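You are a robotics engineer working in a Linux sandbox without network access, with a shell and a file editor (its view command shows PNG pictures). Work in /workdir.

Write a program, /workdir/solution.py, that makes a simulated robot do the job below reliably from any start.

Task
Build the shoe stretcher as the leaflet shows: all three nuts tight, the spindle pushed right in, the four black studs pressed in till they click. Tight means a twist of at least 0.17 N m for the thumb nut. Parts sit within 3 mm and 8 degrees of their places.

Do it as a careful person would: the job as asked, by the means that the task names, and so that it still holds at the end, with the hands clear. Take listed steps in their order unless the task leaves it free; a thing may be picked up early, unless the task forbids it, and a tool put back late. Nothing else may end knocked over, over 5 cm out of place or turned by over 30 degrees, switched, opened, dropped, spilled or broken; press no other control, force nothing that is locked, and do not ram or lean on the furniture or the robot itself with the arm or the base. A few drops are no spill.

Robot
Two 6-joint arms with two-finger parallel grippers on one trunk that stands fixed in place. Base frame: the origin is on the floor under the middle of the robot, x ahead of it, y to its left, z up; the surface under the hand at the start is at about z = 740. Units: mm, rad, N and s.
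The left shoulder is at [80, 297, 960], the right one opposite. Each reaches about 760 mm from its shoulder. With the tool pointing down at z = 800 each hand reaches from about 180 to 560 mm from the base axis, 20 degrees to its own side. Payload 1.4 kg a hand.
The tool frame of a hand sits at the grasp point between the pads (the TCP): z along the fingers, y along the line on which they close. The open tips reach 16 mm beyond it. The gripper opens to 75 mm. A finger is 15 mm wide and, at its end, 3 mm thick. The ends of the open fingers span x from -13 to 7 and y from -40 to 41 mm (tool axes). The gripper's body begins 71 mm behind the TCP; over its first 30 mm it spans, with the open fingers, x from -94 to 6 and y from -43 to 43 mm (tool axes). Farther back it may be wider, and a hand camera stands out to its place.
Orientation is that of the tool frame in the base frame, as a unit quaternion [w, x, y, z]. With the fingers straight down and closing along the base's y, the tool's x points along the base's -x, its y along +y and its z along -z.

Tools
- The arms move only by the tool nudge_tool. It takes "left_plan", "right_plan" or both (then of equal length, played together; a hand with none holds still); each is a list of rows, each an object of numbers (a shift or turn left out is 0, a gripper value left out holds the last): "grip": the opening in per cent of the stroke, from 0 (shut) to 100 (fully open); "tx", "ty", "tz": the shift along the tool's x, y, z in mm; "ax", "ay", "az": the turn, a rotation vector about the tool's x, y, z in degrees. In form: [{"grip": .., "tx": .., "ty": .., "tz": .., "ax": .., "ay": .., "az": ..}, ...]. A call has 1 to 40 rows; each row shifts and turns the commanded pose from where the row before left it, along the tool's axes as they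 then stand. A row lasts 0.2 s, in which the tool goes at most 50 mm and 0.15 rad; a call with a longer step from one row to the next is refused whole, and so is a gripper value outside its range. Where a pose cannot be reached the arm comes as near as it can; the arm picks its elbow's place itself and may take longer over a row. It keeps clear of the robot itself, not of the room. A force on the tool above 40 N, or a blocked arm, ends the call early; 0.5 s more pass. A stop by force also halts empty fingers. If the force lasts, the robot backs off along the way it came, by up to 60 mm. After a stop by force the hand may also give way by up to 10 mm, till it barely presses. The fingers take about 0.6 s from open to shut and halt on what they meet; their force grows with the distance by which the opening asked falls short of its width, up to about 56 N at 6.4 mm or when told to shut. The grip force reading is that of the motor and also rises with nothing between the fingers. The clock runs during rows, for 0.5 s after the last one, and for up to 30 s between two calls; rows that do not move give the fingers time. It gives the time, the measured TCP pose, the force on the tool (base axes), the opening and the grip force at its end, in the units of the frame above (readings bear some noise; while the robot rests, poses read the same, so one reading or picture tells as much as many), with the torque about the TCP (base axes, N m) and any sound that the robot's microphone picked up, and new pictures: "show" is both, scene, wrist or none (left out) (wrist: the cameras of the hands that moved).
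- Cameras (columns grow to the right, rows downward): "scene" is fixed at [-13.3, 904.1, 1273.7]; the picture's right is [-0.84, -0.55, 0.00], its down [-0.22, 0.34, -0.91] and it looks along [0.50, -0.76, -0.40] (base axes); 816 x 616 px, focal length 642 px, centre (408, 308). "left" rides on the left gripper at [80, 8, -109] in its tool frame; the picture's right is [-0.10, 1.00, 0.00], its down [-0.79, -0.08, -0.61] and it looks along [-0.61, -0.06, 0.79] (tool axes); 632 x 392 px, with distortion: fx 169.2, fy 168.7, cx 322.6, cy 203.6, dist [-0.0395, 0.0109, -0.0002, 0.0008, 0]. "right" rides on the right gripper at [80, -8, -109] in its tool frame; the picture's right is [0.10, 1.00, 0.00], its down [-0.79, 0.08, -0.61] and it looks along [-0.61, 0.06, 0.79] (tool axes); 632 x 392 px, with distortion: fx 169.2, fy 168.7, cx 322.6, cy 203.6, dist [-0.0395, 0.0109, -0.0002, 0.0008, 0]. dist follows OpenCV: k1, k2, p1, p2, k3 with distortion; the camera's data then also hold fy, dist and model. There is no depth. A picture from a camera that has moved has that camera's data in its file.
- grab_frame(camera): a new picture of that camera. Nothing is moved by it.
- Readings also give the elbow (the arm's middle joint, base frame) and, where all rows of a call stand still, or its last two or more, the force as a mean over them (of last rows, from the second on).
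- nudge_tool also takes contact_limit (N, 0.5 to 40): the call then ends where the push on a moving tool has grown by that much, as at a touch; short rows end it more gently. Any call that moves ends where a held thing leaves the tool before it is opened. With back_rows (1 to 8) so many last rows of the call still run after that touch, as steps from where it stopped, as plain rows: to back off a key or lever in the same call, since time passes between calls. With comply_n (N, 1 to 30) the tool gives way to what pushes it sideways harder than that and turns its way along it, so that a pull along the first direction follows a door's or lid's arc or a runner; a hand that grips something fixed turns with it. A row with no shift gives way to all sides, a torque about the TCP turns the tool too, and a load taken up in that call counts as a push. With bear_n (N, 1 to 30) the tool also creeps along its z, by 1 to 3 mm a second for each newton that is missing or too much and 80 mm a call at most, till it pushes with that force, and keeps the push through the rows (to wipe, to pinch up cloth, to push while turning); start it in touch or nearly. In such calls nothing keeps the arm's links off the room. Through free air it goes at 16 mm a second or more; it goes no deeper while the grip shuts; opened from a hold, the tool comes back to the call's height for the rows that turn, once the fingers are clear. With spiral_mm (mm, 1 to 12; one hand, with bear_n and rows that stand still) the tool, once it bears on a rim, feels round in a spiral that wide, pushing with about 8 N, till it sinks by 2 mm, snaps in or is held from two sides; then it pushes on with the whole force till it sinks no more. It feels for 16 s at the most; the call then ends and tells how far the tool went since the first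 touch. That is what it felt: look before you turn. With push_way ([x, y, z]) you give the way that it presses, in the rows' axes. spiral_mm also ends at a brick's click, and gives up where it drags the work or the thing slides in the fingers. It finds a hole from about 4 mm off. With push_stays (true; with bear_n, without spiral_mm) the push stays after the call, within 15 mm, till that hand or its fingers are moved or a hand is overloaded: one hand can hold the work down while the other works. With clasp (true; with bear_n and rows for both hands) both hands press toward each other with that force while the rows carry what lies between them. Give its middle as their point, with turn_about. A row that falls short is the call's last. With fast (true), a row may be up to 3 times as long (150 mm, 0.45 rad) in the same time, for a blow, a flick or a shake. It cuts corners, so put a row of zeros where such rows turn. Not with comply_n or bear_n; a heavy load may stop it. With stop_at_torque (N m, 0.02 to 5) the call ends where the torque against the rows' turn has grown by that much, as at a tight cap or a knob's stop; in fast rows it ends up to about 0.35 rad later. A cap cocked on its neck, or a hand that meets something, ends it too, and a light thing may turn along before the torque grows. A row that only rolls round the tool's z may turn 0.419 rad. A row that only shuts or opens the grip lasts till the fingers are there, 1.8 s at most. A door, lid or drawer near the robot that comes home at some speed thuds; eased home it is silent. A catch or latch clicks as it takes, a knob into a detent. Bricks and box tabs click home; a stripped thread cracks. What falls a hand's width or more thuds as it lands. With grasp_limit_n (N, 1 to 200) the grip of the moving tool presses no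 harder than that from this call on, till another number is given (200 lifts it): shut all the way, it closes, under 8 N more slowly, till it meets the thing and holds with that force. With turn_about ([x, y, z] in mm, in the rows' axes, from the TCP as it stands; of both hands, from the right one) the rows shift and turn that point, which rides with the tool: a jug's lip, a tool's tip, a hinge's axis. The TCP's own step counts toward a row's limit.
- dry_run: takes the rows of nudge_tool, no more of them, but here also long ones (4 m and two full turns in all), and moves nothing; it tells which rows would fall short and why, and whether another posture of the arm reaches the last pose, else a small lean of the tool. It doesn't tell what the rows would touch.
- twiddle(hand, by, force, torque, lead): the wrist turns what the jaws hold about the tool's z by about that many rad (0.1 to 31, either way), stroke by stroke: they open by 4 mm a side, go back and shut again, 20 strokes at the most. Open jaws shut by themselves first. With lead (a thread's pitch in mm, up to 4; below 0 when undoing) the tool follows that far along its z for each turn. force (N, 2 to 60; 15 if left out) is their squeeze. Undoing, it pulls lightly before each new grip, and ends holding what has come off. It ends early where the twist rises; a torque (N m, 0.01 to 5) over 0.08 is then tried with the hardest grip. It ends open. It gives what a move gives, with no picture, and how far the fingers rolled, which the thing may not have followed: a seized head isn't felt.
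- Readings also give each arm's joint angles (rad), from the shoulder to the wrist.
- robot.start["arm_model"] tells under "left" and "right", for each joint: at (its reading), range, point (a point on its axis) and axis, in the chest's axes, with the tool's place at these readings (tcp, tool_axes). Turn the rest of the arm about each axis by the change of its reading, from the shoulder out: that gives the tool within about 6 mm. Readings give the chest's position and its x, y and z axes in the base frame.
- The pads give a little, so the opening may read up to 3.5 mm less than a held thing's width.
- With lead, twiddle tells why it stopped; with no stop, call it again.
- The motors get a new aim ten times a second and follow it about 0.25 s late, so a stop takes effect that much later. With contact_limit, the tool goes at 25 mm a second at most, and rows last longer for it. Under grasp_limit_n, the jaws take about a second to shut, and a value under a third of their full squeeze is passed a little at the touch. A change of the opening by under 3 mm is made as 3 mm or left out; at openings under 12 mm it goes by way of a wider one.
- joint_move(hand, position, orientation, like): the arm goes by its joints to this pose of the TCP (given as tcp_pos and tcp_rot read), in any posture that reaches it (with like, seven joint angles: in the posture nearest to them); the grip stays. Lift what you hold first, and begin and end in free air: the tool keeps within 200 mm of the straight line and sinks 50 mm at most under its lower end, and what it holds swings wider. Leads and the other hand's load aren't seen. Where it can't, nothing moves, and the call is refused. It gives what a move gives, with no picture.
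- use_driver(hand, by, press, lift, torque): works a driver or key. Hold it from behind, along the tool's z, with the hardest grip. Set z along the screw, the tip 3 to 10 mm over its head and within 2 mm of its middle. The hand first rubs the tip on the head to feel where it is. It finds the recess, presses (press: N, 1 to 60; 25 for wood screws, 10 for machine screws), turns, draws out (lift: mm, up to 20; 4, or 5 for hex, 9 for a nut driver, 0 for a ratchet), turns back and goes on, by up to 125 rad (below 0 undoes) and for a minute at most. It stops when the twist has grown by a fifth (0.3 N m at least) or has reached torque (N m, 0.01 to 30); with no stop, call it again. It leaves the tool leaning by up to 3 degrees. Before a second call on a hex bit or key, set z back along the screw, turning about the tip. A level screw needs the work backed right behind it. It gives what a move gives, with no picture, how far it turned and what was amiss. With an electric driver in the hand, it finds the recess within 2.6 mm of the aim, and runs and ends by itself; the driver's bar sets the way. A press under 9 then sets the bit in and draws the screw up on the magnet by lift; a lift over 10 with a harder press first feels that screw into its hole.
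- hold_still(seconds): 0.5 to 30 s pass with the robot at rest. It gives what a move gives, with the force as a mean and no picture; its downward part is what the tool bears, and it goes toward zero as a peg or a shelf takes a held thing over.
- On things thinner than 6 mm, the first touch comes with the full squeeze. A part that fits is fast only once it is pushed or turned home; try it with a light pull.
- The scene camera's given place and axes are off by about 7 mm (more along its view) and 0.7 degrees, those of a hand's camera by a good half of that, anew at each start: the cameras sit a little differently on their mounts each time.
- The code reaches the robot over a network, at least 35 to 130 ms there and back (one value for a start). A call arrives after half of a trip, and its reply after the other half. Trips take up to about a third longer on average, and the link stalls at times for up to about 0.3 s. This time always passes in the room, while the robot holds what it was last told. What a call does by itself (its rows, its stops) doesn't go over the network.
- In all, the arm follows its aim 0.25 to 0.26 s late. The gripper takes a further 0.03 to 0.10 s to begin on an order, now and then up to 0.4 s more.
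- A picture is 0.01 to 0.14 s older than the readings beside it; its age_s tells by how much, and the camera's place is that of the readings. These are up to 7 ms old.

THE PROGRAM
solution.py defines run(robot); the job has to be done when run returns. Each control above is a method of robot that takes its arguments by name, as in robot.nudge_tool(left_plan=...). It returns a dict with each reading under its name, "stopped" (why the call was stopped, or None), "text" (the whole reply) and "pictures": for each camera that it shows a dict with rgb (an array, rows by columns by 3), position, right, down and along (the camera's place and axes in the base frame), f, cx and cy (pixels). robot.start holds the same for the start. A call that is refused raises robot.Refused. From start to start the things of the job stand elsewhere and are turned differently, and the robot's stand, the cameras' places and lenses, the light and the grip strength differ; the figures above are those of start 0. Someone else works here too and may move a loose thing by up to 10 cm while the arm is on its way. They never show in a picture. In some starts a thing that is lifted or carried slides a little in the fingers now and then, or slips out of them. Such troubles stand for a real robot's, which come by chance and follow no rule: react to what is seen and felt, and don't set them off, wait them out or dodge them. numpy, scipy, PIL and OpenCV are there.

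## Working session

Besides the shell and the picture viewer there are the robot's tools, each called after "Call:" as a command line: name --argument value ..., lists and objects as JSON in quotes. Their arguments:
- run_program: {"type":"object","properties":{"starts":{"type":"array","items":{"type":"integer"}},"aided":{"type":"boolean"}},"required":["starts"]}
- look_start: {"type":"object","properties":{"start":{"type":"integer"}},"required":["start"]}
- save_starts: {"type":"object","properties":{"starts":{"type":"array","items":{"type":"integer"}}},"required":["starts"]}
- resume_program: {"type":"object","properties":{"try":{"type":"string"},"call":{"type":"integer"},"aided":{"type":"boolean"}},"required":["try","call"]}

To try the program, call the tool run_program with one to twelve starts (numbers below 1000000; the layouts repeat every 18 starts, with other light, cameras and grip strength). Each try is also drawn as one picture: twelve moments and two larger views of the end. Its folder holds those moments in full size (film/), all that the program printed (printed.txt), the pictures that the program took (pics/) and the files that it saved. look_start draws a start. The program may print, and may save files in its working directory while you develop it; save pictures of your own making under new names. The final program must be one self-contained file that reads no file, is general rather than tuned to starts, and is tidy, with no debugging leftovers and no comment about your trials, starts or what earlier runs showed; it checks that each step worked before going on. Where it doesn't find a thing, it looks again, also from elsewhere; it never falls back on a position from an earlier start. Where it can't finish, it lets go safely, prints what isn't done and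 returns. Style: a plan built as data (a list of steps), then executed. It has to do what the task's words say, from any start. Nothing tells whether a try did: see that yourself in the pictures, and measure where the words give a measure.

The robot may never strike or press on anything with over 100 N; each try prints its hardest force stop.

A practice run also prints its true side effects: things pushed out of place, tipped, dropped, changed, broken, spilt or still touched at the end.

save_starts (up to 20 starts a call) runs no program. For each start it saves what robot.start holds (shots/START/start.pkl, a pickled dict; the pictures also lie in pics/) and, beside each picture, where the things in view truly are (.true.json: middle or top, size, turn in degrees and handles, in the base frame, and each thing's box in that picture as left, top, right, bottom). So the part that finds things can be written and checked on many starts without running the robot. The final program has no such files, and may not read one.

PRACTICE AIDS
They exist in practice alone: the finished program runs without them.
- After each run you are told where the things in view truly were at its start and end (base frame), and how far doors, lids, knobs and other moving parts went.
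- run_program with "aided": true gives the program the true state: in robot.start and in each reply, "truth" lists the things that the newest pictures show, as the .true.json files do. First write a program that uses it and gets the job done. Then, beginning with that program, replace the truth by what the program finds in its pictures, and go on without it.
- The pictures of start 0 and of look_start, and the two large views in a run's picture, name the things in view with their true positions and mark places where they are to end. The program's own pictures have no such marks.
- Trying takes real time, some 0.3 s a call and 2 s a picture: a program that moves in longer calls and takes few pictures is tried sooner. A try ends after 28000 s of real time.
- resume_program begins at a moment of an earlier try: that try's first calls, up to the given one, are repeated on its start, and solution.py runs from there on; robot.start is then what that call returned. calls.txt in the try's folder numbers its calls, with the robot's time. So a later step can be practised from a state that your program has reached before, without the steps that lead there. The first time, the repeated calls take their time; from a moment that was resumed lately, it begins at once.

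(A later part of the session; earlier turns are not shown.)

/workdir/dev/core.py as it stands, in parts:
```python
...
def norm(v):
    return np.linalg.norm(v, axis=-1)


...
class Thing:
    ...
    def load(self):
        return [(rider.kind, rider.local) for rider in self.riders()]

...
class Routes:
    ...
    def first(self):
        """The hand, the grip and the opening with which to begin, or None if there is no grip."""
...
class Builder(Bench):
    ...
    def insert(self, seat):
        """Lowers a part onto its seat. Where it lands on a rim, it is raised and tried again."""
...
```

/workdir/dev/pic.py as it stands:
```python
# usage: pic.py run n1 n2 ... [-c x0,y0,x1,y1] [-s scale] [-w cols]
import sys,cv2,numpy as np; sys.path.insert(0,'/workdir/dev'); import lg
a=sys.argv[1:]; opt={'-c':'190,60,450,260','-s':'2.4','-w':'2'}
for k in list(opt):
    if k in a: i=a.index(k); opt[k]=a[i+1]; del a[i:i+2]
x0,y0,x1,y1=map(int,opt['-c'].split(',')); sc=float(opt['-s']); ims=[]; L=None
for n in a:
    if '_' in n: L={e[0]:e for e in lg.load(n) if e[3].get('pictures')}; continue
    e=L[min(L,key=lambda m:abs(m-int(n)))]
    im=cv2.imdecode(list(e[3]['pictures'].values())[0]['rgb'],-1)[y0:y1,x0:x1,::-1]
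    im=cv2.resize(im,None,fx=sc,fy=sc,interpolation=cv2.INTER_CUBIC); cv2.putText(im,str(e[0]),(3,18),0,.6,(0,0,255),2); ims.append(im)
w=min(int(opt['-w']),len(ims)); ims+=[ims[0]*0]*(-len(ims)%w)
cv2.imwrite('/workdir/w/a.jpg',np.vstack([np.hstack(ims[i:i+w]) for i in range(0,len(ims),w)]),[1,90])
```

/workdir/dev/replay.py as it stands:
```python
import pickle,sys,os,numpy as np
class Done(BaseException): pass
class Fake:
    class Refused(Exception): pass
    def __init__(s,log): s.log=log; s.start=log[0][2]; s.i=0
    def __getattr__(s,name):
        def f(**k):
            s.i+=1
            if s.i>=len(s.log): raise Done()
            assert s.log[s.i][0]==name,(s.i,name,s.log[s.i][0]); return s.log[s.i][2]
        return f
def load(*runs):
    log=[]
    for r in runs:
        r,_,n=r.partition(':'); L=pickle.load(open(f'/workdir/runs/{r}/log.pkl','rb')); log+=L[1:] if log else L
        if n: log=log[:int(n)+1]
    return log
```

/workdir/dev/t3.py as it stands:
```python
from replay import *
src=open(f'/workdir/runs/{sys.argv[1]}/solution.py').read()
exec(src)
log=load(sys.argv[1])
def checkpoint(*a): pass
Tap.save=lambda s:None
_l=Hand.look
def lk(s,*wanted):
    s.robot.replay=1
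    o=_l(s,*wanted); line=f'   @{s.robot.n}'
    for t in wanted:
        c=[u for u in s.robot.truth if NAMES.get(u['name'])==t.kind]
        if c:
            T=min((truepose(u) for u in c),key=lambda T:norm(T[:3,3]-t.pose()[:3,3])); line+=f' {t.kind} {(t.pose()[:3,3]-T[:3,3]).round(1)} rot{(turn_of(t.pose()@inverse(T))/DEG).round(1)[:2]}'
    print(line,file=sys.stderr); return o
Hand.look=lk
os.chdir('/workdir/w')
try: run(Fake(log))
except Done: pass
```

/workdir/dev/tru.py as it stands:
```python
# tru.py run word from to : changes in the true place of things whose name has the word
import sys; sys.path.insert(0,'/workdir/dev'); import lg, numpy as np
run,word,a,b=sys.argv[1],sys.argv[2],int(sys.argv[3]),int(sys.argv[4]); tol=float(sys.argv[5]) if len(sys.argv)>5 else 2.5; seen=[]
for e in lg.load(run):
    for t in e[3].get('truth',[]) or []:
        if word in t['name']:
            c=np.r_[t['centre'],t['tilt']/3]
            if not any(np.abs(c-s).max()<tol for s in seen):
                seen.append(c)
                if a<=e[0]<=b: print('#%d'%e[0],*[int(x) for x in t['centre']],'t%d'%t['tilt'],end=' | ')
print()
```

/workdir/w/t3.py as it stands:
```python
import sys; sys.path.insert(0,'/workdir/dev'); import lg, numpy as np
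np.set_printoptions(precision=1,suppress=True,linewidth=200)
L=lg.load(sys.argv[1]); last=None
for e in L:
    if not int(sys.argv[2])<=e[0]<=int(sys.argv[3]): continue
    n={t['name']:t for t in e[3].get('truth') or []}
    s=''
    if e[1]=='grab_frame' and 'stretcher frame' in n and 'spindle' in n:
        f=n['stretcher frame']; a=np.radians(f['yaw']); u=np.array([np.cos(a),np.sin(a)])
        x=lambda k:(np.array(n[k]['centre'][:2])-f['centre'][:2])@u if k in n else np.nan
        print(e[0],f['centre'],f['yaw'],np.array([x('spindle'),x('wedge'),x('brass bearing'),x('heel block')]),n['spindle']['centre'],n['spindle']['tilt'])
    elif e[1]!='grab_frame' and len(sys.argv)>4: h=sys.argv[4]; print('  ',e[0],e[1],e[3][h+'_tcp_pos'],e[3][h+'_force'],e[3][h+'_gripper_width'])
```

Call:
run_program --starts '[2042,2060,2078,2064,2082,2100,2059,2052,3000,3001,3002,3003]' --aided true

```text
start 2042: the program ran to its end; ended at 108 s after 53 calls; force stops 0; side effects: none; picture: runs/029_start2042/film.png
truly, at the start (base frame, mm): stretcher frame middle [545.0, 51.0, 766.0], turned 105.0 degrees; left toe block middle [721.0, -159.0, 758.0], turned -66.0 degrees; right toe block middle [587.0, -254.0, 758.0], turned -74.0 degrees; brass bearing middle [437.0, 97.0, 755.0], turned 12.0 degrees; wedge middle [484.0, 262.0, 760.0], turned 172.0 degrees; heel block middle [422.0, -10.0, 757.0], turned 87.0 degrees; link plate middle [613.0, 263.0, 760.0], turned -25.0 degrees; spindle middle [703.0, 309.0, 764.0], turned -115.0 degrees; pressure stud middle [408.0, -144.0, 758.0], turned -77.0 degrees; pressure stud middle [416.0, -179.0, 758.0], turned -77.0 degrees; pressure stud middle [424.0, -214.0, 758.0], turned -77.0 degrees; pressure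 stud middle [432.0, -249.0, 758.0], turned -77.0 degrees; thumb nut middle [603.0, -128.0, 747.0], turned 72.0 degrees; thumb nut middle [450.0, -310.0, 747.0], turned -164.0 degrees; thumb nut middle [557.0, -434.0, 747.0], turned 139.0 degrees; black plug middle [412.0, -598.0, 746.0], turned -90.0 degrees
truly, at the end (base frame, mm): stretcher frame middle [545.0, 51.0, 766.0], turned 105.0 degrees; left toe block middle [500.0, -154.0, 758.0], turned 89.0 degrees; right toe block middle [587.0, -254.0, 758.0], turned -74.0 degrees; brass bearing middle [437.0, 97.0, 755.0], turned 12.0 degrees; wedge middle [484.0, 262.0, 760.0], turned 172.0 degrees; heel block middle [422.0, -10.0, 757.0], turned 87.0 degrees; link plate middle [613.0, 263.0, 760.0], turned -25.0 degrees; spindle middle [703.0, 309.0, 764.0], turned -115.0 degrees; pressure stud middle [408.0, -144.0, 758.0], turned -77.0 degrees; pressure stud middle [416.0, -179.0, 758.0], turned -77.0 degrees; pressure stud middle [424.0, -214.0, 758.0], turned -77.0 degrees; pressure stud middle [432.0, -249.0, 758.0], turned -77.0 degrees; thumb nut middle [602.0, -128.0, 747.0], turned 71.0 degrees; thumb nut middle [450.0, -310.0, 747.0], turned -164.0 degrees; thumb nut middle [557.0, -434.0, 747.0], turned 139.0 degrees; black plug middle [412.0, -598.0, 746.0], turned -90.0 degrees
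fetched left toe 49
ok
rss 289 wall 259

start 2060: the program ran to its end; ended at 96 s after 45 calls; force stops 0; side effects: none; picture: runs/029_start2060/film.png
truly, at the start (base frame, mm): stretcher frame middle [545.0, 51.0, 766.0], turned 105.0 degrees; left toe block middle [721.0, -158.0, 758.0], turned -66.0 degrees; right toe block middle [587.0, -254.0, 758.0], turned -74.0 degrees; brass bearing middle [437.0, 97.0, 755.0], turned 12.0 degrees; wedge middle [484.0, 262.0, 760.0], turned 172.0 degrees; heel block middle [422.0, -10.0, 757.0], turned 87.0 degrees; link plate middle [613.0, 263.0, 760.0], turned -25.0 degrees; spindle middle [703.0, 309.0, 764.0], turned -115.0 degrees; pressure stud middle [408.0, -144.0, 758.0], turned -77.0 degrees; pressure stud middle [416.0, -179.0, 758.0], turned -77.0 degrees; pressure stud middle [424.0, -214.0, 758.0], turned -77.0 degrees; pressure stud middle [432.0, -249.0, 758.0], turned -77.0 degrees; thumb nut middle [603.0, -128.0, 747.0], turned 72.0 degrees; thumb nut middle [450.0, -310.0, 747.0], turned -164.0 degrees; thumb nut middle [557.0, -434.0, 747.0], turned 139.0 degrees; black plug middle [412.0, -598.0, 746.0], turned -90.0 degrees
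truly, at the end (base frame, mm): stretcher frame middle [545.0, 51.0, 766.0], turned 105.0 degrees; left toe block middle [489.0, -130.0, 758.0], turned -37.0 degrees; right toe block middle [587.0, -254.0, 758.0], turned -74.0 degrees; brass bearing middle [437.0, 97.0, 755.0], turned 12.0 degrees; wedge middle [484.0, 262.0, 760.0], turned 172.0 degrees; heel block middle [422.0, -10.0, 757.0], turned 87.0 degrees; link plate middle [613.0, 263.0, 760.0], turned -25.0 degrees; spindle middle [703.0, 309.0, 764.0], turned -115.0 degrees; pressure stud middle [408.0, -144.0, 758.0], turned -77.0 degrees; pressure stud middle [416.0, -179.0, 758.0], turned -77.0 degrees; pressure stud middle [424.0, -214.0, 758.0], turned -77.0 degrees; pressure stud middle [432.0, -249.0, 758.0], turned -77.0 degrees; thumb nut middle [603.0, -128.0, 747.0], turned 72.0 degrees; thumb nut middle [450.0, -310.0, 747.0], turned -164.0 degrees; thumb nut middle [557.0, -434.0, 747.0], turned 139.0 degrees; black plug middle [412.0, -598.0, 746.0], turned -90.0 degrees
fetched left toe 39
ok
rss 270 wall 233

start 2078: the program ran to its end; ended at 118 s after 59 calls; force stops 0; side effects: none; picture: runs/029_start2078/film.png
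truly, at the start (base frame, mm): stretcher frame middle [545.0, 51.0, 766.0], turned 105.0 degrees; left toe block middle [721.0, -159.0, 758.0], turned -66.0 degrees; right toe block middle [587.0, -254.0, 758.0], turned -74.0 degrees; brass bearing middle [437.0, 97.0, 755.0], turned 12.0 degrees; wedge middle [484.0, 262.0, 760.0], turned 172.0 degrees; heel block middle [422.0, -10.0, 757.0], turned 87.0 degrees; link plate middle [613.0, 263.0, 760.0], turned -25.0 degrees; spindle middle [703.0, 309.0, 764.0], turned -115.0 degrees; pressure stud middle [408.0, -144.0, 758.0], turned -77.0 degrees; pressure stud middle [416.0, -179.0, 758.0], turned -77.0 degrees; pressure stud middle [424.0, -214.0, 758.0], turned -77.0 degrees; pressure stud middle [432.0, -249.0, 758.0], turned -77.0 degrees; thumb nut middle [603.0, -128.0, 747.0], turned 72.0 degrees; thumb nut middle [450.0, -310.0, 747.0], turned -164.0 degrees; thumb nut middle [557.0, -434.0, 747.0], turned 139.0 degrees; black plug middle [412.0, -598.0, 746.0], turned -90.0 degrees
truly, at the end (base frame, mm): stretcher frame middle [545.0, 51.0, 766.0], turned 105.0 degrees; left toe block middle [503.0, -164.0, 758.0], turned 88.0 degrees; right toe block middle [587.0, -254.0, 758.0], turned -74.0 degrees; brass bearing middle [437.0, 97.0, 755.0], turned 12.0 degrees; wedge middle [484.0, 262.0, 760.0], turned 172.0 degrees; heel block middle [422.0, -10.0, 757.0], turned 87.0 degrees; link plate middle [613.0, 263.0, 760.0], turned -25.0 degrees; spindle middle [703.0, 309.0, 764.0], turned -115.0 degrees; pressure stud middle [408.0, -144.0, 758.0], turned -77.0 degrees; pressure stud middle [416.0, -179.0, 758.0], turned -77.0 degrees; pressure stud middle [424.0, -214.0, 758.0], turned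 -77.0 degrees; pressure stud middle [432.0, -249.0, 758.0], turned -77.0 degrees; thumb nut middle [603.0, -128.0, 747.0], turned 72.0 degrees; thumb nut middle [450.0, -310.0, 747.0], turned -164.0 degrees; thumb nut middle [557.0, -434.0, 747.0], turned 139.0 degrees; black plug middle [412.0, -598.0, 746.0], turned -90.0 degrees
#35 far : the left toe slipped out
fetched left toe 55
ok
rss 285 wall 262

start 2064: the program ran to its end; ended at 110 s after 40 calls; force stops 0; side effects: none; picture: runs/029_start2064/film.png
truly, at the start (base frame, mm): stretcher frame middle [540.0, -91.0, 766.0], turned 117.0 degrees; left toe block middle [731.0, -337.0, 758.0], turned -106.0 degrees; right toe block middle [532.0, -331.0, 758.0], turned -82.0 degrees; brass bearing middle [343.0, 121.0, 755.0], turned -103.0 degrees; wedge middle [336.0, -33.0, 760.0], turned 41.0 degrees; heel block middle [402.0, 191.0, 757.0], turned -24.0 degrees; link plate middle [577.0, 171.0, 760.0], turned -21.0 degrees; spindle middle [663.0, 223.0, 764.0], turned -111.0 degrees; pressure stud middle [344.0, -305.0, 758.0], turned -90.0 degrees; pressure stud middle [344.0, -341.0, 758.0], turned -90.0 degrees; pressure stud middle [344.0, -377.0, 758.0], turned -90.0 degrees; pressure stud middle [344.0, -413.0, 758.0], turned -90.0 degrees; thumb nut middle [466.0, -248.0, 747.0], turned 13.0 degrees; thumb nut middle [449.0, -377.0, 747.0], turned 102.0 degrees; thumb nut middle [476.0, -453.0, 747.0], turned 56.0 degrees; plug block middle [344.0, -359.0, 747.0], turned -90.0 degrees
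truly, at the end (base frame, mm): stretcher frame middle [540.0, -91.0, 766.0], turned 117.0 degrees; left toe block middle [809.0, -347.0, 758.0], turned -114.0 degrees; right toe block middle [532.0, -331.0, 758.0], turned -82.0 degrees; brass bearing middle [343.0, 121.0, 755.0], turned -103.0 degrees; wedge middle [336.0, -33.0, 760.0], turned 41.0 degrees; heel block middle [402.0, 191.0, 757.0], turned -24.0 degrees; link plate middle [577.0, 171.0, 760.0], turned -21.0 degrees; spindle middle [663.0, 223.0, 764.0], turned -111.0 degrees; pressure stud middle [344.0, -305.0, 758.0], turned -90.0 degrees; pressure stud middle [344.0, -341.0, 758.0], turned -90.0 degrees; pressure stud middle [344.0, -377.0, 758.0], turned -90.0 degrees; pressure stud middle [344.0, -413.0, 758.0], turned -90.0 degrees; thumb nut middle [466.0, -248.0, 747.0], turned 13.0 degrees; thumb nut middle [449.0, -377.0, 747.0], turned 102.0 degrees; thumb nut middle [476.0, -453.0, 747.0], turned 56.0 degrees; plug block middle [344.0, -359.0, 747.0], turned -90.0 degrees
#17 far : there is no way to bring the left toe
#19 far : there is no way to bring the left toe
#21 far : there is no way to bring the left toe
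#24 far : there is no way to bring the left toe
#27 far : there is no way to bring the left toe
#30 far : there is no way to bring the left toe
#33 far : there is no way to bring the left toe
#36 far : there is no way to bring the left toe
FAILED
rss 285 wall 287

start 2082: the program ran to its end; ended at 109 s after 48 calls; force stops 0; side effects: none; picture: runs/029_start2082/film.png
truly, at the start (base frame, mm): stretcher frame middle [540.0, -91.0, 766.0], turned 117.0 degrees; left toe block middle [731.0, -337.0, 758.0], turned -106.0 degrees; right toe block middle [532.0, -331.0, 758.0], turned -82.0 degrees; brass bearing middle [343.0, 121.0, 755.0], turned -103.0 degrees; wedge middle [336.0, -33.0, 760.0], turned 41.0 degrees; heel block middle [402.0, 191.0, 757.0], turned -24.0 degrees; link plate middle [577.0, 171.0, 760.0], turned -21.0 degrees; spindle middle [663.0, 223.0, 764.0], turned -111.0 degrees; pressure stud middle [344.0, -305.0, 758.0], turned -90.0 degrees; pressure stud middle [344.0, -341.0, 758.0], turned -90.0 degrees; pressure stud middle [344.0, -377.0, 758.0], turned -90.0 degrees; pressure stud middle [344.0, -413.0, 758.0], turned -90.0 degrees; thumb nut middle [466.0, -248.0, 747.0], turned 13.0 degrees; thumb nut middle [449.0, -377.0, 747.0], turned 102.0 degrees; thumb nut middle [476.0, -453.0, 747.0], turned 56.0 degrees; plug block middle [344.0, -359.0, 747.0], turned -90.0 degrees
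truly, at the end (base frame, mm): stretcher frame middle [540.0, -91.0, 766.0], turned 117.0 degrees; left toe block middle [381.0, -171.0, 758.0], turned 121.0 degrees; right toe block middle [532.0, -331.0, 758.0], turned -82.0 degrees; brass bearing middle [343.0, 121.0, 755.0], turned -103.0 degrees; wedge middle [336.0, -33.0, 760.0], turned 41.0 degrees; heel block middle [402.0, 191.0, 757.0], turned -24.0 degrees; link plate middle [577.0, 171.0, 760.0], turned -21.0 degrees; spindle middle [663.0, 223.0, 764.0], turned -111.0 degrees; pressure stud middle [344.0, -305.0, 758.0], turned -90.0 degrees; pressure stud middle [344.0, -341.0, 758.0], turned -90.0 degrees; pressure stud middle [344.0, -377.0, 758.0], turned -90.0 degrees; pressure stud middle [344.0, -413.0, 758.0], turned -90.0 degrees; thumb nut middle [466.0, -248.0, 747.0], turned 13.0 degrees; thumb nut middle [449.0, -377.0, 747.0], turned 102.0 degrees; thumb nut middle [476.0, -453.0, 747.0], turned 56.0 degrees; plug block middle [344.0, -359.0, 747.0], turned -90.0 degrees
fetched left toe 44
ok
rss 276 wall 250

start 2100: the program ran to its end; ended at 101 s after 43 calls; force stops 0; side effects: none; picture: runs/029_start2100/film.png
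truly, at the start (base frame, mm): stretcher frame middle [540.0, -91.0, 766.0], turned 117.0 degrees; left toe block middle [731.0, -337.0, 758.0], turned -106.0 degrees; right toe block middle [532.0, -331.0, 758.0], turned -82.0 degrees; brass bearing middle [343.0, 121.0, 755.0], turned -103.0 degrees; wedge middle [336.0, -33.0, 760.0], turned 41.0 degrees; heel block middle [402.0, 191.0, 757.0], turned -24.0 degrees; link plate middle [577.0, 171.0, 760.0], turned -21.0 degrees; spindle middle [663.0, 223.0, 764.0], turned -111.0 degrees; pressure stud middle [344.0, -305.0, 758.0], turned -90.0 degrees; pressure stud middle [344.0, -341.0, 758.0], turned -90.0 degrees; pressure stud middle [344.0, -377.0, 758.0], turned -90.0 degrees; pressure stud middle [344.0, -413.0, 758.0], turned -90.0 degrees; thumb nut middle [466.0, -248.0, 747.0], turned 13.0 degrees; thumb nut middle [449.0, -377.0, 747.0], turned 102.0 degrees; thumb nut middle [476.0, -453.0, 747.0], turned 56.0 degrees; plug block middle [344.0, -359.0, 747.0], turned -90.0 degrees
truly, at the end (base frame, mm): stretcher frame middle [540.0, -91.0, 766.0], turned 117.0 degrees; left toe block middle [431.0, -181.0, 758.0], turned -93.0 degrees; right toe block middle [532.0, -331.0, 758.0], turned -82.0 degrees; brass bearing middle [343.0, 121.0, 755.0], turned -103.0 degrees; wedge middle [336.0, -33.0, 760.0], turned 41.0 degrees; heel block middle [402.0, 191.0, 757.0], turned -24.0 degrees; link plate middle [577.0, 171.0, 760.0], turned -21.0 degrees; spindle middle [663.0, 223.0, 764.0], turned -111.0 degrees; pressure stud middle [344.0, -305.0, 758.0], turned -90.0 degrees; pressure stud middle [344.0, -341.0, 758.0], turned -90.0 degrees; pressure stud middle [344.0, -377.0, 758.0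], turned -90.0 degrees; pressure stud middle [344.0, -413.0, 758.0], turned -90.0 degrees; thumb nut middle [466.0, -248.0, 747.0], turned 13.0 degrees; thumb nut middle [449.0, -377.0, 747.0], turned 102.0 degrees; thumb nut middle [476.0, -453.0, 747.0], turned 56.0 degrees; plug block middle [344.0, -359.0, 747.0], turned -90.0 degrees
#35 far : the left toe slipped out
ok
rss 284 wall 211

start 2059: the program ran to its end; ended at 132 s after 58 calls; force stops 0; side effects: none; picture: runs/029_start2059/film.png
truly, at the start (base frame, mm): stretcher frame middle [461.0, -177.0, 766.0], turned -177.0 degrees; left toe block middle [657.0, -302.0, 758.0], turned -91.0 degrees; right toe block middle [565.0, -386.0, 758.0], turned -87.0 degrees; brass bearing middle [763.0, 200.0, 755.0], turned -20.0 degrees; wedge middle [385.0, 340.0, 760.0], turned 176.0 degrees; heel block middle [561.0, -92.0, 757.0], turned 165.0 degrees; link plate middle [496.0, 68.0, 760.0], turned 9.0 degrees; spindle middle [544.0, 156.0, 764.0], turned -81.0 degrees; pressure stud middle [376.0, -353.0, 758.0], turned -90.0 degrees; pressure stud middle [375.0, -389.0, 758.0], turned -90.0 degrees; pressure stud middle [375.0, -425.0, 758.0], turned -90.0 degrees; pressure stud middle [375.0, -461.0, 758.0], turned -90.0 degrees; thumb nut middle [538.0, -283.0, 747.0], turned -149.0 degrees; thumb nut middle [371.0, -242.0, 747.0], turned -93.0 degrees; thumb nut middle [479.0, -417.0, 747.0], turned -117.0 degrees; plug block middle [375.0, -407.0, 747.0], turned -90.0 degrees
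truly, at the end (base frame, mm): stretcher frame middle [461.0, -177.0, 766.0], turned -177.0 degrees; left toe block middle [451.0, -306.0, 758.0], turned 90.0 degrees; right toe block middle [565.0, -386.0, 758.0], turned -87.0 degrees; brass bearing middle [852.0, 203.0, 755.0], turned -13.0 degrees; heel block middle [561.0, -92.0, 757.0], turned 165.0 degrees; link plate middle [496.0, 68.0, 760.0], turned 9.0 degrees; spindle middle [544.0, 156.0, 764.0], turned -81.0 degrees; pressure stud middle [376.0, -353.0, 758.0], turned -90.0 degrees; pressure stud middle [375.0, -389.0, 758.0], turned -90.0 degrees; pressure stud middle [375.0, -425.0, 758.0], turned -90.0 degrees; pressure stud middle [375.0, -461.0, 758.0], turned -90.0 degrees; thumb nut middle [538.0, -283.0, 747.0], turned -149.0 degrees; thumb nut middle [371.0, -242.0, 747.0], turned -93.0 degrees; thumb nut middle [479.0, -417.0, 747.0], turned -117.0 degrees; plug block middle [375.0, -407.0, 747.0], turned -90.0 degrees; black plug middle [362.0, -698.0, 746.0], turned -90.0 degrees
#18 far : there is no way to bring the bearing
fetched left toe 39
#39 far : there is no way to bring the bearing
#41 far : there is no way to bring the bearing
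#43 far : there is no way to bring the bearing
#45 far : there is no way to bring the bearing
#48 far : there is no way to bring the bearing
#51 far : there is no way to bring the bearing
#54 far : there is no way to bring the bearing
FAILED
rss 285 wall 283

start 2052: the program ran to its end; ended at 122 s after 56 calls; force stops 0; side effects: none; picture: runs/029_start2052/film.png
truly, at the start (base frame, mm): stretcher frame middle [473.0, 122.0, 766.0], turned -100.0 degrees; left toe block middle [648.0, -169.0, 758.0], turned -105.0 degrees; right toe block middle [549.0, -120.0, 758.0], turned -106.0 degrees; brass bearing middle [715.0, 503.0, 755.0], turned -21.0 degrees; wedge middle [409.0, 319.0, 760.0], turned 163.0 degrees; heel block middle [481.0, 387.0, 757.0], turned -124.0 degrees; link plate middle [592.0, 283.0, 760.0], turned -3.0 degrees; spindle middle [658.0, 359.0, 764.0], turned -93.0 degrees; pressure stud middle [334.0, -91.0, 758.0], turned -90.0 degrees; pressure stud middle [334.0, -127.0, 758.0], turned -90.0 degrees; pressure stud middle [334.0, -163.0, 758.0], turned -90.0 degrees; pressure stud middle [333.0, -199.0, 758.0], turned -90.0 degrees; thumb nut middle [424.0, -143.0, 747.0], turned 97.0 degrees; thumb nut middle [421.0, -74.0, 747.0], turned 131.0 degrees; thumb nut middle [477.0, -318.0, 747.0], turned -124.0 degrees; black plug middle [362.0, -498.0, 746.0], turned -90.0 degrees
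truly, at the end (base frame, mm): stretcher frame middle [473.0, 122.0, 766.0], turned -100.0 degrees; left toe block middle [395.0, -321.0, 758.0], turned 120.0 degrees; right toe block middle [549.0, -120.0, 758.0], turned -106.0 degrees; brass bearing middle [357.0, -5.0, 755.0], turned -93.0 degrees; wedge middle [409.0, 319.0, 760.0], turned 163.0 degrees; heel block middle [481.0, 387.0, 757.0], turned -124.0 degrees; link plate middle [592.0, 283.0, 760.0], turned -3.0 degrees; spindle middle [658.0, 359.0, 764.0], turned -93.0 degrees; pressure stud middle [334.0, -91.0, 758.0], turned -90.0 degrees; pressure stud middle [334.0, -127.0, 758.0], turned -90.0 degrees; pressure stud middle [334.0, -163.0, 758.0], turned -90.0 degrees; pressure stud middle [333.0, -199.0, 758.0], turned -90.0 degrees; thumb nut middle [424.0, -143.0, 747.0], turned 97.0 degrees; thumb nut middle [421.0, -74.0, 747.0], turned 131.0 degrees; thumb nut middle [477.0, -318.0, 747.0], turned -124.0 degrees; black plug middle [362.0, -498.0, 746.0], turned -90.0 degrees
fetched left toe 29
fetched bearing 52
ok
rss 284 wall 267

start 3000: the program ran to its end; ended at 285 s after 130 calls; force stops 0; side effects: none; picture: runs/029_start3000/film.png
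truly, at the start (base frame, mm): stretcher frame middle [540.0, -91.0, 766.0], turned 117.0 degrees; left toe block middle [731.0, -337.0, 758.0], turned -106.0 degrees; right toe block middle [532.0, -331.0, 758.0], turned -82.0 degrees; brass bearing middle [343.0, 121.0, 755.0], turned -103.0 degrees; wedge middle [336.0, -33.0, 760.0], turned 41.0 degrees; heel block middle [402.0, 191.0, 757.0], turned -24.0 degrees; link plate middle [577.0, 171.0, 760.0], turned -21.0 degrees; spindle middle [663.0, 223.0, 764.0], turned -111.0 degrees; pressure stud middle [344.0, -305.0, 758.0], turned -90.0 degrees; pressure stud middle [344.0, -341.0, 758.0], turned -90.0 degrees; pressure stud middle [344.0, -377.0, 758.0], turned -90.0 degrees; pressure stud middle [344.0, -413.0, 758.0], turned -90.0 degrees; thumb nut middle [466.0, -248.0, 747.0], turned 13.0 degrees; thumb nut middle [449.0, -377.0, 747.0], turned 102.0 degrees; thumb nut middle [476.0, -453.0, 747.0], turned 56.0 degrees; plug block middle [344.0, -359.0, 747.0], turned -90.0 degrees
truly, at the end (base frame, mm): stretcher frame middle [540.0, -91.0, 766.0], turned 117.0 degrees; left toe block middle [731.0, -337.0, 758.0], turned -106.0 degrees; right toe block middle [532.0, -331.0, 758.0], turned -82.0 degrees; brass bearing middle [343.0, 121.0, 755.0], turned -103.0 degrees; wedge middle [339.0, -33.0, 760.0], turned 37.0 degrees; heel block middle [402.0, 191.0, 757.0], turned -24.0 degrees; link plate middle [577.0, 171.0, 760.0], turned -21.0 degrees; spindle middle [663.0, 223.0, 764.0], turned -111.0 degrees; pressure stud middle [344.0, -305.0, 758.0], turned -90.0 degrees; pressure stud middle [344.0, -341.0, 758.0], turned -90.0 degrees; pressure stud middle [344.0, -377.0, 758.0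], turned -90.0 degrees; pressure stud middle [344.0, -413.0, 758.0], turned -90.0 degrees; thumb nut middle [374.0, 24.0, 752.0], turned -149.0 degrees; thumb nut middle [425.0, -217.0, 747.0], turned 108.0 degrees; thumb nut middle [476.0, -453.0, 747.0], turned 56.0 degrees; plug block middle [344.0, -359.0, 747.0], turned -90.0 degrees
flipped 75
upright 126
ok
rss 478 wall 608

start 3001: the program ran to its end; ended at 521 s after 186 calls; force stops 0; side effects: none; picture: runs/029_start3001/film.png
truly, at the start (base frame, mm): stretcher frame middle [379.0, -18.0, 766.0], turned -122.0 degrees; left toe block middle [636.0, -282.0, 758.0], turned -82.0 degrees; right toe block middle [542.0, -281.0, 758.0], turned -86.0 degrees; brass bearing middle [519.0, 39.0, 755.0], turned 56.0 degrees; wedge middle [691.0, 176.0, 760.0], turned 61.0 degrees; heel block middle [609.0, -132.0, 757.0], turned 64.0 degrees; link plate middle [560.0, 140.0, 760.0], turned -3.0 degrees; spindle middle [625.0, 216.0, 764.0], turned -93.0 degrees; pressure stud middle [375.0, -195.0, 758.0], turned -76.0 degrees; pressure stud middle [384.0, -230.0, 758.0], turned -76.0 degrees; pressure stud middle [392.0, -264.0, 758.0], turned -76.0 degrees; pressure stud middle [401.0, -299.0, 758.0], turned -76.0 degrees; thumb nut middle [528.0, -148.0, 747.0], turned -131.0 degrees; thumb nut middle [486.0, -315.0, 747.0], turned 19.0 degrees; thumb nut middle [455.0, -438.0, 747.0], turned 64.0 degrees; black plug middle [362.0, -648.0, 746.0], turned -90.0 degrees
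truly, at the end (base frame, mm): stretcher frame middle [379.0, -18.0, 766.0], turned -122.0 degrees; left toe block middle [636.0, -282.0, 758.0], turned -82.0 degrees; right toe block middle [542.0, -281.0, 758.0], turned -86.0 degrees; brass bearing middle [519.0, 39.0, 755.0], turned 56.0 degrees; wedge middle [691.0, 176.0, 760.0], turned 61.0 degrees; heel block middle [609.0, -132.0, 757.0], turned 64.0 degrees; link plate middle [560.0, 140.0, 760.0], turned -3.0 degrees; spindle middle [625.0, 216.0, 764.0], turned -93.0 degrees; pressure stud middle [375.0, -195.0, 758.0], turned -76.0 degrees; pressure stud middle [384.0, -230.0, 758.0], turned -76.0 degrees; pressure stud middle [392.0, -264.0, 758.0], turned -76.0 degrees; pressure stud middle [401.0, -299.0, 758.0], turned -76.0 degrees; thumb nut middle [473.0, -271.0, 747.0], turned 137.0 degrees; thumb nut middle [450.0, -208.0, 747.0], turned 59.0 degrees; thumb nut middle [455.0, -438.0, 747.0], turned 64.0 degrees; black plug middle [362.0, -648.0, 746.0], turned -90.0 degrees
#143 flip : a part was not where it had been seen
flipped 163
upright 182
ok
rss 493 wall 977

start 3002: the program ran to its end; ended at 271 s after 99 calls; force stops 0; side effects: none; picture: runs/029_start3002/film.png
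truly, at the start (base frame, mm): stretcher frame middle [339.0, 54.0, 766.0], turned 114.0 degrees; left toe block middle [659.0, -290.0, 758.0], turned -61.0 degrees; right toe block middle [484.0, -362.0, 758.0], turned -73.0 degrees; brass bearing middle [446.0, -41.0, 755.0], turned 40.0 degrees; wedge middle [393.0, 250.0, 760.0], turned -128.0 degrees; heel block middle [440.0, -159.0, 757.0], turned -147.0 degrees; link plate middle [498.0, 209.0, 760.0], turned -15.0 degrees; spindle middle [579.0, 268.0, 764.0], turned -105.0 degrees; pressure stud middle [345.0, -198.0, 758.0], turned -117.0 degrees; pressure stud middle [329.0, -230.0, 758.0], turned -117.0 degrees; pressure stud middle [313.0, -262.0, 758.0], turned -117.0 degrees; pressure stud middle [297.0, -294.0, 758.0], turned -117.0 degrees; thumb nut middle [412.0, -240.0, 747.0], turned -40.0 degrees; thumb nut middle [517.0, -259.0, 747.0], turned -30.0 degrees; thumb nut middle [372.0, -427.0, 747.0], turned -98.0 degrees; plug block middle [321.0, -246.0, 747.0], turned -117.0 degrees
truly, at the end (base frame, mm): stretcher frame middle [339.0, 54.0, 766.0], turned 114.0 degrees; left toe block middle [659.0, -290.0, 758.0], turned -61.0 degrees; right toe block middle [484.0, -362.0, 758.0], turned -73.0 degrees; brass bearing middle [446.0, -41.0, 755.0], turned 40.0 degrees; wedge middle [393.0, 250.0, 760.0], turned -128.0 degrees; heel block middle [440.0, -159.0, 757.0], turned -147.0 degrees; link plate middle [498.0, 209.0, 760.0], turned -15.0 degrees; spindle middle [579.0, 268.0, 764.0], turned -105.0 degrees; pressure stud middle [345.0, -198.0, 758.0], turned -117.0 degrees; pressure stud middle [329.0, -230.0, 758.0], turned -117.0 degrees; pressure stud middle [313.0, -262.0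, 758.0], turned -117.0 degrees; pressure stud middle [297.0, -294.0, 758.0], turned -117.0 degrees; thumb nut middle [419.0, -229.0, 747.0], turned 149.0 degrees; thumb nut middle [517.0, -259.0, 747.0], turned -30.0 degrees; thumb nut middle [372.0, -427.0, 747.0], turned -98.0 degrees; red plug middle [402.0, -640.0, 747.0], turned -90.0 degrees
#54 flip : a part was not where it had been seen
flipped 76
upright 95
ok
rss 521 wall 533

start 3003: the program ran to its end; ended at 593 s after 228 calls; force stops 0; side effects: none; picture: runs/029_start3003/film.png
truly, at the start (base frame, mm): stretcher frame middle [243.0, -5.0, 766.0], turned 91.0 degrees; left toe block middle [560.0, -98.0, 758.0], turned -89.0 degrees; right toe block middle [453.0, -248.0, 758.0], turned -97.0 degrees; brass bearing middle [522.0, 131.0, 755.0], turned 155.0 degrees; wedge middle [363.0, 43.0, 760.0], turned -15.0 degrees; heel block middle [413.0, 120.0, 757.0], turned 177.0 degrees; link plate middle [504.0, 271.0, 760.0], turned -8.0 degrees; spindle middle [576.0, 340.0, 764.0], turned -98.0 degrees; pressure stud middle [379.0, -232.0, 758.0], turned -90.0 degrees; pressure stud middle [378.0, -268.0, 758.0], turned -90.0 degrees; pressure stud middle [378.0, -304.0, 758.0], turned -90.0 degrees; pressure stud middle [378.0, -340.0, 758.0], turned -90.0 degrees; thumb nut middle [372.0, -26.0, 747.0], turned -65.0 degrees; thumb nut middle [263.0, -194.0, 747.0], turned 120.0 degrees; thumb nut middle [310.0, -193.0, 747.0], turned -103.0 degrees; plug block middle [378.0, -286.0, 747.0], turned -90.0 degrees
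truly, at the end (base frame, mm): stretcher frame middle [243.0, -5.0, 766.0], turned 91.0 degrees; left toe block middle [560.0, -98.0, 758.0], turned -89.0 degrees; right toe block middle [453.0, -248.0, 758.0], turned -97.0 degrees; brass bearing middle [522.0, 131.0, 755.0], turned 155.0 degrees; wedge middle [363.0, 43.0, 760.0], turned -15.0 degrees; heel block middle [413.0, 120.0, 757.0], turned 177.0 degrees; link plate middle [504.0, 271.0, 760.0], turned -8.0 degrees; spindle middle [576.0, 340.0, 764.0], turned -98.0 degrees; pressure stud middle [379.0, -232.0, 758.0], turned -90.0 degrees; pressure stud middle [378.0, -268.0, 758.0], turned -90.0 degrees; pressure stud middle [378.0, -304.0, 758.0], turned -90.0 degrees; pressure stud middle [378.0, -340.0, 758.0], turned -90.0 degrees; thumb nut middle [404.0, 212.0, 747.0], turned 51.0 degrees; thumb nut middle [263.0, -194.0, 747.0], turned 120.0 degrees; thumb nut middle [403.0, 272.0, 747.0], turned -80.0 degrees; black plug middle [262.0, -548.0, 746.0], turned -90.0 degrees
#170 flip : a part could not be brought round
flipped 205
upright 224
ok
rss 547 wall 1087
```

```bash
cd /workdir; for r in 2064 2059; do sed -n '/far 0/,/far 2/p' runs/029_start$r/trace.txt | cut -c1-170 | head -14; done; python dev/tru.py 029_start2064 left 0 100;  python dev/tru.py 029_start2059 bearing 0 100; python w/t3.py 029_start2064 12 18 right;  python w/t3.py 029_start2059 12 18 left; python dev/pic.py 029_start2064 12 15 17 029_start2059 12 15 18 -c 100,20,540,300 -s 1.3 -w 3
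```

```text
=== #14 t34 cpu21 far 0
#14 hook left toe [ 727. -342.  740.] y-106 right [ 742. -340.  783.] z[ 0.8 -0.  -0.6] yaw-4 [ 644.3 -334.1  781.5]
#17  look r left toe:F0.17
#17  observe ['heel', 'left toe', 'right toe'] False heel0.00 right0.00 left 0.00
#17 SETBACK there is no way to bring the left toe
=== #17 t49 cpu29 far 1
#19 SETBACK there is no way to bring the left toe
=== #19 t57 cpu33 far 2
=== #14 t36 cpu22 far 0
#14 plan bearing [752. 213. 740.] y73 left [738. 217. 773.] z[ 0.7 -0.2 -0.6] yaw-17 skew0 w22 o46
#18  look l bearing:F0.16
#18  observe ['bearing', 'nut'] False nut0.00 nut0.00 nut0.00 beari0.00
#18 SETBACK there is no way to bring the bearing
=== #18 t52 cpu25 far 1
#20 plan left toe [ 655. -292.  740.] y-90 right [ 652. -313.  766.] z[ 0.3 -0.1 -1. ] yaw105 skew23 w41 o75
#26  look r left toe:T0.77
#26  observe ['heel', 'left toe', 'right toe'] False left 0.77 heel0.00 right0.79
#28  look r left toe:T0.74
#30  grasped left toe F[-3. -1.  1.] Mz-0.01 w41.0 lag[-0.5 -0.  -2.6] off [ 0.9 -0.8 -0.7]
#32  look r 
#32  choose left toe True 0.64 moved [-8.2  0.7  0.3 -0.7 -1.  -1.3]
#32  set_down left toe [ 449. -300.  740.] y90
#0 731 -337 758 t0 | #15 809 -347 758 t0 | 
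#0 763 200 755 t0 | #16 852 203 755 t0 | 
12 [540.0, -91.0, 766.0] 117.0 [223.9 144.3 278.3 313.9] [663.0, 223.0, 764.0] 9
   13 nudge_tool [335.1, -302.3, 898.5] [1.0, -0.4, 0.5] 75.0
14 [540.0, -91.0, 766.0] 117.0 [223.9 144.3 278.3 313.9] [663.0, 223.0, 764.0] 9
   15 nudge_tool [745.6, -334.3, 839.1] [-3.1, -0.2, 0.2] 60.1
   16 hold_still [745.6, -334.4, 839.3] [-2.6, 0.2, 0.4] 60.1
17 [540.0, -91.0, 766.0] 117.0 [223.9 144.3 278.3 313.9] [663.0, 223.0, 764.0] 9
   18 nudge_tool [745.1, -334.3, 835.5] [-9.4, 0.3, -0.1] 71.9
12 [461.0, -177.0, 766.0] -177.0 [-100.3   48.8 -321.3 -104.3] [544.0, 156.0, 764.0] 9
   13 nudge_tool [242.6, 505.9, 948.7] [0.5, -0.1, -0.4] 74.9
14 [461.0, -177.0, 766.0] -177.0 [-100.3   48.8 -321.3 -104.3] [544.0, 156.0, 764.0] 9
   15 nudge_tool [242.7, 505.9, 948.7] [0.1, -0.1, 0.3] 74.9
   16 nudge_tool [748.2, 205.6, 834.1] [2.5, 1.0, 0.3] 46.0
   17 hold_still [748.1, 205.7, 833.8] [1.9, -1.1, 0.3] 46.0
18 [461.0, -177.0, 766.0] -177.0 [-100.3   48.8 -410.4 -104.3] [544.0, 156.0, 764.0] 9
```

View /workdir/w/a.jpg

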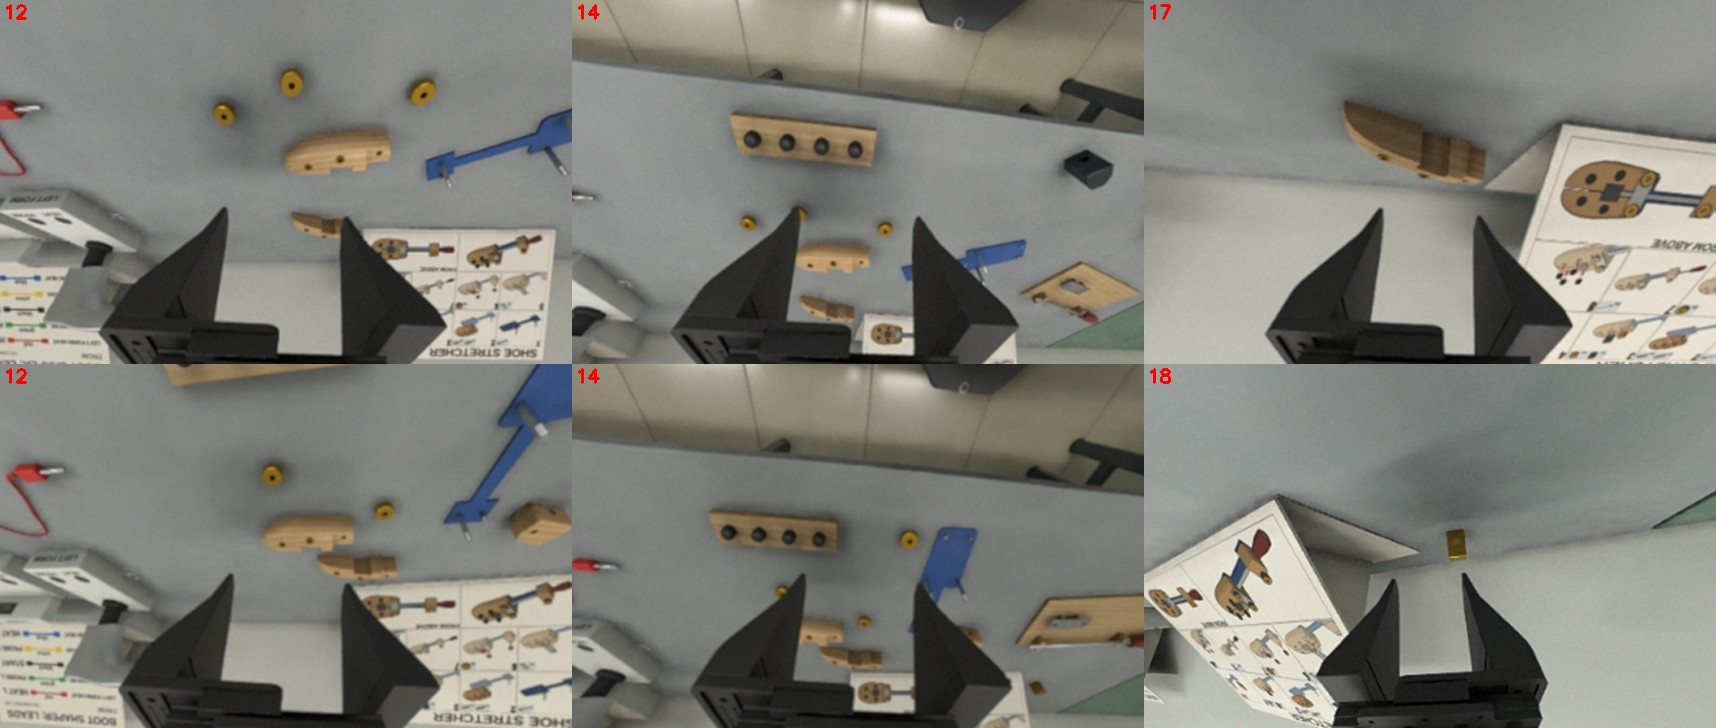

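```bash
cd /workdir; cat > w/t7.py <<'EOF'
import sys,glob,os; sys.path.insert(0,'/workdir/dev'); import lg, numpy as np
for d in sorted(glob.glob('/workdir/runs/'+sys.argv[1])):
    n=d.split('/')[-1]
    if not os.path.exists(d+'/log.pk'): continue
    L=lg.load(n); first=[]; tcps=[]; done=set(); out=[]
    for e in L:
        r=e[3]
        if 'left_tcp_pos' in r: tcps+=[r['left_tcp_pos'],r['right_tcp_pos']]
        tr=r.get('truth') or []
        for t in tr:
            c=np.array(t['centre'],float); same=[f for f in first if f[0]==t['name']]
            cap={'thumb nut':3,'pressure stud':4}.get(t['name'],1)
            if any(np.linalg.norm(f[1]-c)<15 for f in same): continue
            if len(same)<cap and e[0]<=14: first.append((t['name'],c)); continue
            if not same: continue
            cand=[f for f in same if not any(u['name']==t['name'] and np.linalg.norm(f[1]-u['centre'])<15 for u in tr)]
            if not cand: continue
            f=min(cand,key=lambda f:np.linalg.norm(f[1]-c)); key=(f[0],tuple(f[1]))
            if key in done: continue
            near=np.linalg.norm(np.array(tcps)-f[1],axis=1).min()
            if np.linalg.norm(f[1]-c)<110 and abs(c[2]-f[1][2])<3 and near>42 and 'plug' not in t['name']: out.append(f'#{e[0]} {t["name"]} {f[1][:2].astype(int)} by {(c-f[1])[:2].astype(int)}'); done.add(key)
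            elif near<=42: done.add(key)
    if out: print(n,*out[:3],sep=' | ')
EOF
python w/t7.py '02[3-9]_*'
```

```text
023_start26 | #92 left toe block [ 721 -159] by [36 12]
023_start33 | #61 stretcher frame [243  -5] by [72 18]
026_start2006 | #20 left toe block [ 721 -159] by [ 16 -11]
026_start2016 | #22 left toe block [ 648 -169] by [ 9 27]
026_start2024 | #20 left toe block [ 721 -159] by [36  2]
026_start2046 | #15 right toe block [ 532 -331] by [ 54 -19]
027_start24 | #27 stretcher frame [461   3] by [-68  53] | #33 right toe block [ 426 -194] by [  6 -59]
027_start44 | #96 left toe block [ 721 -159] by [34  9]
027_start48 | #159 heel block [402 191] by [ 72 -53]
028_start50 | #28 stretcher frame [339  54] by [ 10 -28] | #177 heel block [ 440 -159] by [35 69]
028_start51 | #48 stretcher frame [243  -5] by [61  2]
028_start52 | #105 wedge [289 358] by [ 24 -60]
028_start53 | #54 left toe block [ 607 -265] by [-7 98]
028_start62 | #96 left toe block [ 721 -159] by [23 -9]
029_start2042 | #20 left toe block [ 721 -159] by [-15  -2]
029_start2059 | #16 brass bearing [763 200] by [89  3]
029_start2060 | #20 left toe block [ 721 -158] by [-15  -3]
029_start2064 | #15 left toe block [ 731 -337] by [ 78 -10]
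029_start2078 | #21 left toe block [ 721 -159] by [-18  -4]
029_start2082 | #24 left toe block [ 731 -337] by [-80   2]
029_start2100 | #20 left toe block [ 731 -337] by [-29  11]
```

```bash
cd /workdir; for r in 2042 2060 2078 2082 2100; do echo "-- $r"; sed -n '/far 0/,$p' runs/029_start$r/trace.txt | grep -v "look\|observe\|LOST" | cut -c1-150 | head -14; python dev/tru.py 029_start$r left 0 100; done; python w/t3.py 029_start2042 15 24 right | grep -v '^[0-9]'
```

```text
-- 2042
=== #14 t33 cpu22 far 0
#14 hook left toe [ 719. -157.  740.] y-67 right [ 715. -111.  779.] z[ 0.8  0.2 -0.6] yaw12 [ 676.9 -118.9  778.8]
#24 hook left toe [ 703. -160.  740.] y-47 right [ 707. -144.  784.] z[ 0.9 -0.1 -0.5] yaw-8 [ 610.1 -130.5  782.5]
#33 plan left toe [ 668. -165.  740.] y-19 right [ 613. -145.  762.] z[ 0.5 -0.2 -0.9] yaw-19 skew0 w25 o49
#40  grasped left toe F[-1. -1. -1.] Mz0.00 w24.4 lag[-1.3 -0.1 -3.1] off [-1.   0.9 -1.1]
#42  set_down left toe [ 499. -150.  740.] y90
#0 721 -159 758 t0 | #20 706 -161 758 t0 | #29 668 -169 758 t0 | #41 662 -172 762 t3 | #44 501 -154 773 t1 | #46 500 -155 759 t0 | 
-- 2060
=== #14 t32 cpu18 far 0
#14 hook left toe [ 720. -153.  740.] y-66 right [ 715. -107.  779.] z[ 0.8  0.2 -0.6] yaw13 [ 676.8 -115.3  778.9]
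#24 plan left toe [ 701. -157.  740.] y-44 right [ 706. -171.  765.] z[ 0.8 -0.1 -0.6] yaw-29 skew28 w41 o75
#30  grasped left toe F[0. 1. 1.] Mz0.06 w41.0 lag[-2.4  1.7 -3.3] off [-2.7  0.2  0.5]
#32  choose left toe False 0.44 moved [-10.1  -0.7 -26.2  -0.2   6.5  -2.8]
#32  set_down left toe [ 490. -120.  740.] y-60
#0 721 -158 758 t0 | #20 706 -161 758 t0 | #21 703 -162 758 t0 | #30 701 -167 759 t0 | #31 692 -170 763 t1 | #34 488 -131 773 t2 | #36 489 -130 759 t2 | 
-- 2078
=== #14 t32 cpu19 far 0
#14 hook left toe [ 719. -154.  740.] y-66 right [ 714. -108.  779.] z[ 0.8  0.2 -0.6] yaw12 [ 676.  -116.2  778.8]
#24 plan left toe [ 701. -158.  740.] y-44 right [ 706. -170.  765.] z[ 0.7 -0.3 -0.6] yaw-44 skew15 w41 o75
#31  grasped left toe F[ 4.  1. -0.] Mz-0.04 w40.6 lag[-1.4  1.2 -2.3] off [-1.4 -0.2  0.6]
#33  choose left toe False 0.49 moved [ -9.7   0.2 -11.3  -1.2   1.6  -0.9]
#33  set_down left toe [ 500. -100.  740.] y-30
#35 nudge_tool stopped in row 7 (right hand): the held thing left the tool; the commanded pose is now the measured one
#35 SETBACK the left toe slipped out
=== #35 t79 cpu32 far 1
#40 plan left toe [ 681. -155.  740.] y-34 right [ 631. -120.  759.] z[ 0.6 -0.4 -0.6] yaw-34 skew0 w25 o49
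#46  grasped left toe F[-2. -1.  0.] Mz-0.06 w24.4 lag[-1.8  0.1 -3.6] off [-2.1  1.3 -0.8]
#48  set_down left toe [ 499. -160.  740.] y90
#0 721 -159 758 t0 | #20 707 -162 758 t0 | #21 703 -163 758 t0 | #32 695 -166 764 t1 | #35 682 -160 758 t0 | #47 675 -164 763 t2 | #50 500 -164 770 t1 | #52 503 -164 759 t0 | 
-- 2082
=== #14 t35 cpu22 far 0
#14 plan left toe [ 725. -345.  740.] y-107 right [ 710. -372.  765.] z[ 0.6  0.5 -0.6] yaw58 skew28 w41 o75
#17 hook left toe [ 729. -345.  740.] y-107 right [ 752. -318.  780.] z[ 0.8 -0.1 -0.6] yaw-4 [ 655.  -311.9  778.6]
#28 plan left toe [ 643. -341.  740.] y-83 right [ 643. -361.  767.] z[ 0.3 -0.1 -1. ] yaw97 skew15 w41 o75
#35  grasped left toe F[-1. -0.  0.] Mz-0.02 w41.2 lag[-1.3  1.7 -1.3] off [0.6 0.9 0.6]
#37  choose left toe True 0.81 moved [-9.8  0.4  0.4  0.8 -1.6  0.5]
#37  set_down left toe [ 380. -170.  740.] y120
#0 731 -337 758 t0 | #24 651 -335 758 t0 | #25 646 -336 758 t0 | #36 638 -337 768 t3 | #39 381 -172 774 t0 | #41 381 -171 759 t0 | 
-- 2100
=== #14 t34 cpu20 far 0
#14 hook left toe [ 729. -342.  740.] y-107 right [ 747. -321.  782.] z[ 0.8 -0.3 -0.5] yaw-24 [ 711.4 -305.2  781.5]
#24 plan left toe [ 697. -330.  740.] y-104 right [ 687. -354.  765.] z[ 0.5  0.3 -0.8] yaw-119 skew26 w41 o75
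#31  grasped left toe F[-3.  1.  1.] Mz-0.03 w40.0 lag[-0.2 -0.2 -1.1] off [-1.   0.7  0.1]
#33  choose left toe True 0.71 moved [-8.9  0.3  9.7 -5.9 -4.6  0.8]
#33  set_down left toe [ 401. -180.  740.] y-90
#35 nudge_tool stopped in row 24 (right hand): the held thing left the tool; the commanded pose is now the measured one
#35 SETBACK the left toe slipped out
=== #35 t84 cpu31 far 1
#0 731 -337 758 t0 | #20 702 -326 758 t0 | #31 709 -325 759 t2 | #32 704 -324 767 t2 | #35 431 -181 758 t0 | 
   15 nudge_tool [718.3, -109.5, 828.1] [-5.5, -2.1, -0.1] 60.1
   16 hold_still [718.4, -109.7, 828.0] [-2.2, -0.3, -0.4] 60.1
   18 nudge_tool [718.9, -108.5, 796.6] [3.3, 0.3, -0.3] 0.0
   20 nudge_tool [684.9, -115.9, 782.9] [3.7, 0.9, 1.7] 0.0
   21 nudge_tool [672.5, -119.6, 803.2] [1.1, 0.1, -0.8] 0.0
   22 joint_move [673.4, -119.4, 805.5] [0.2, -0.5, -0.8] 0.0
   23 nudge_tool [626.6, -175.9, 856.0] [0.4, 0.1, -2.0] 74.9
```

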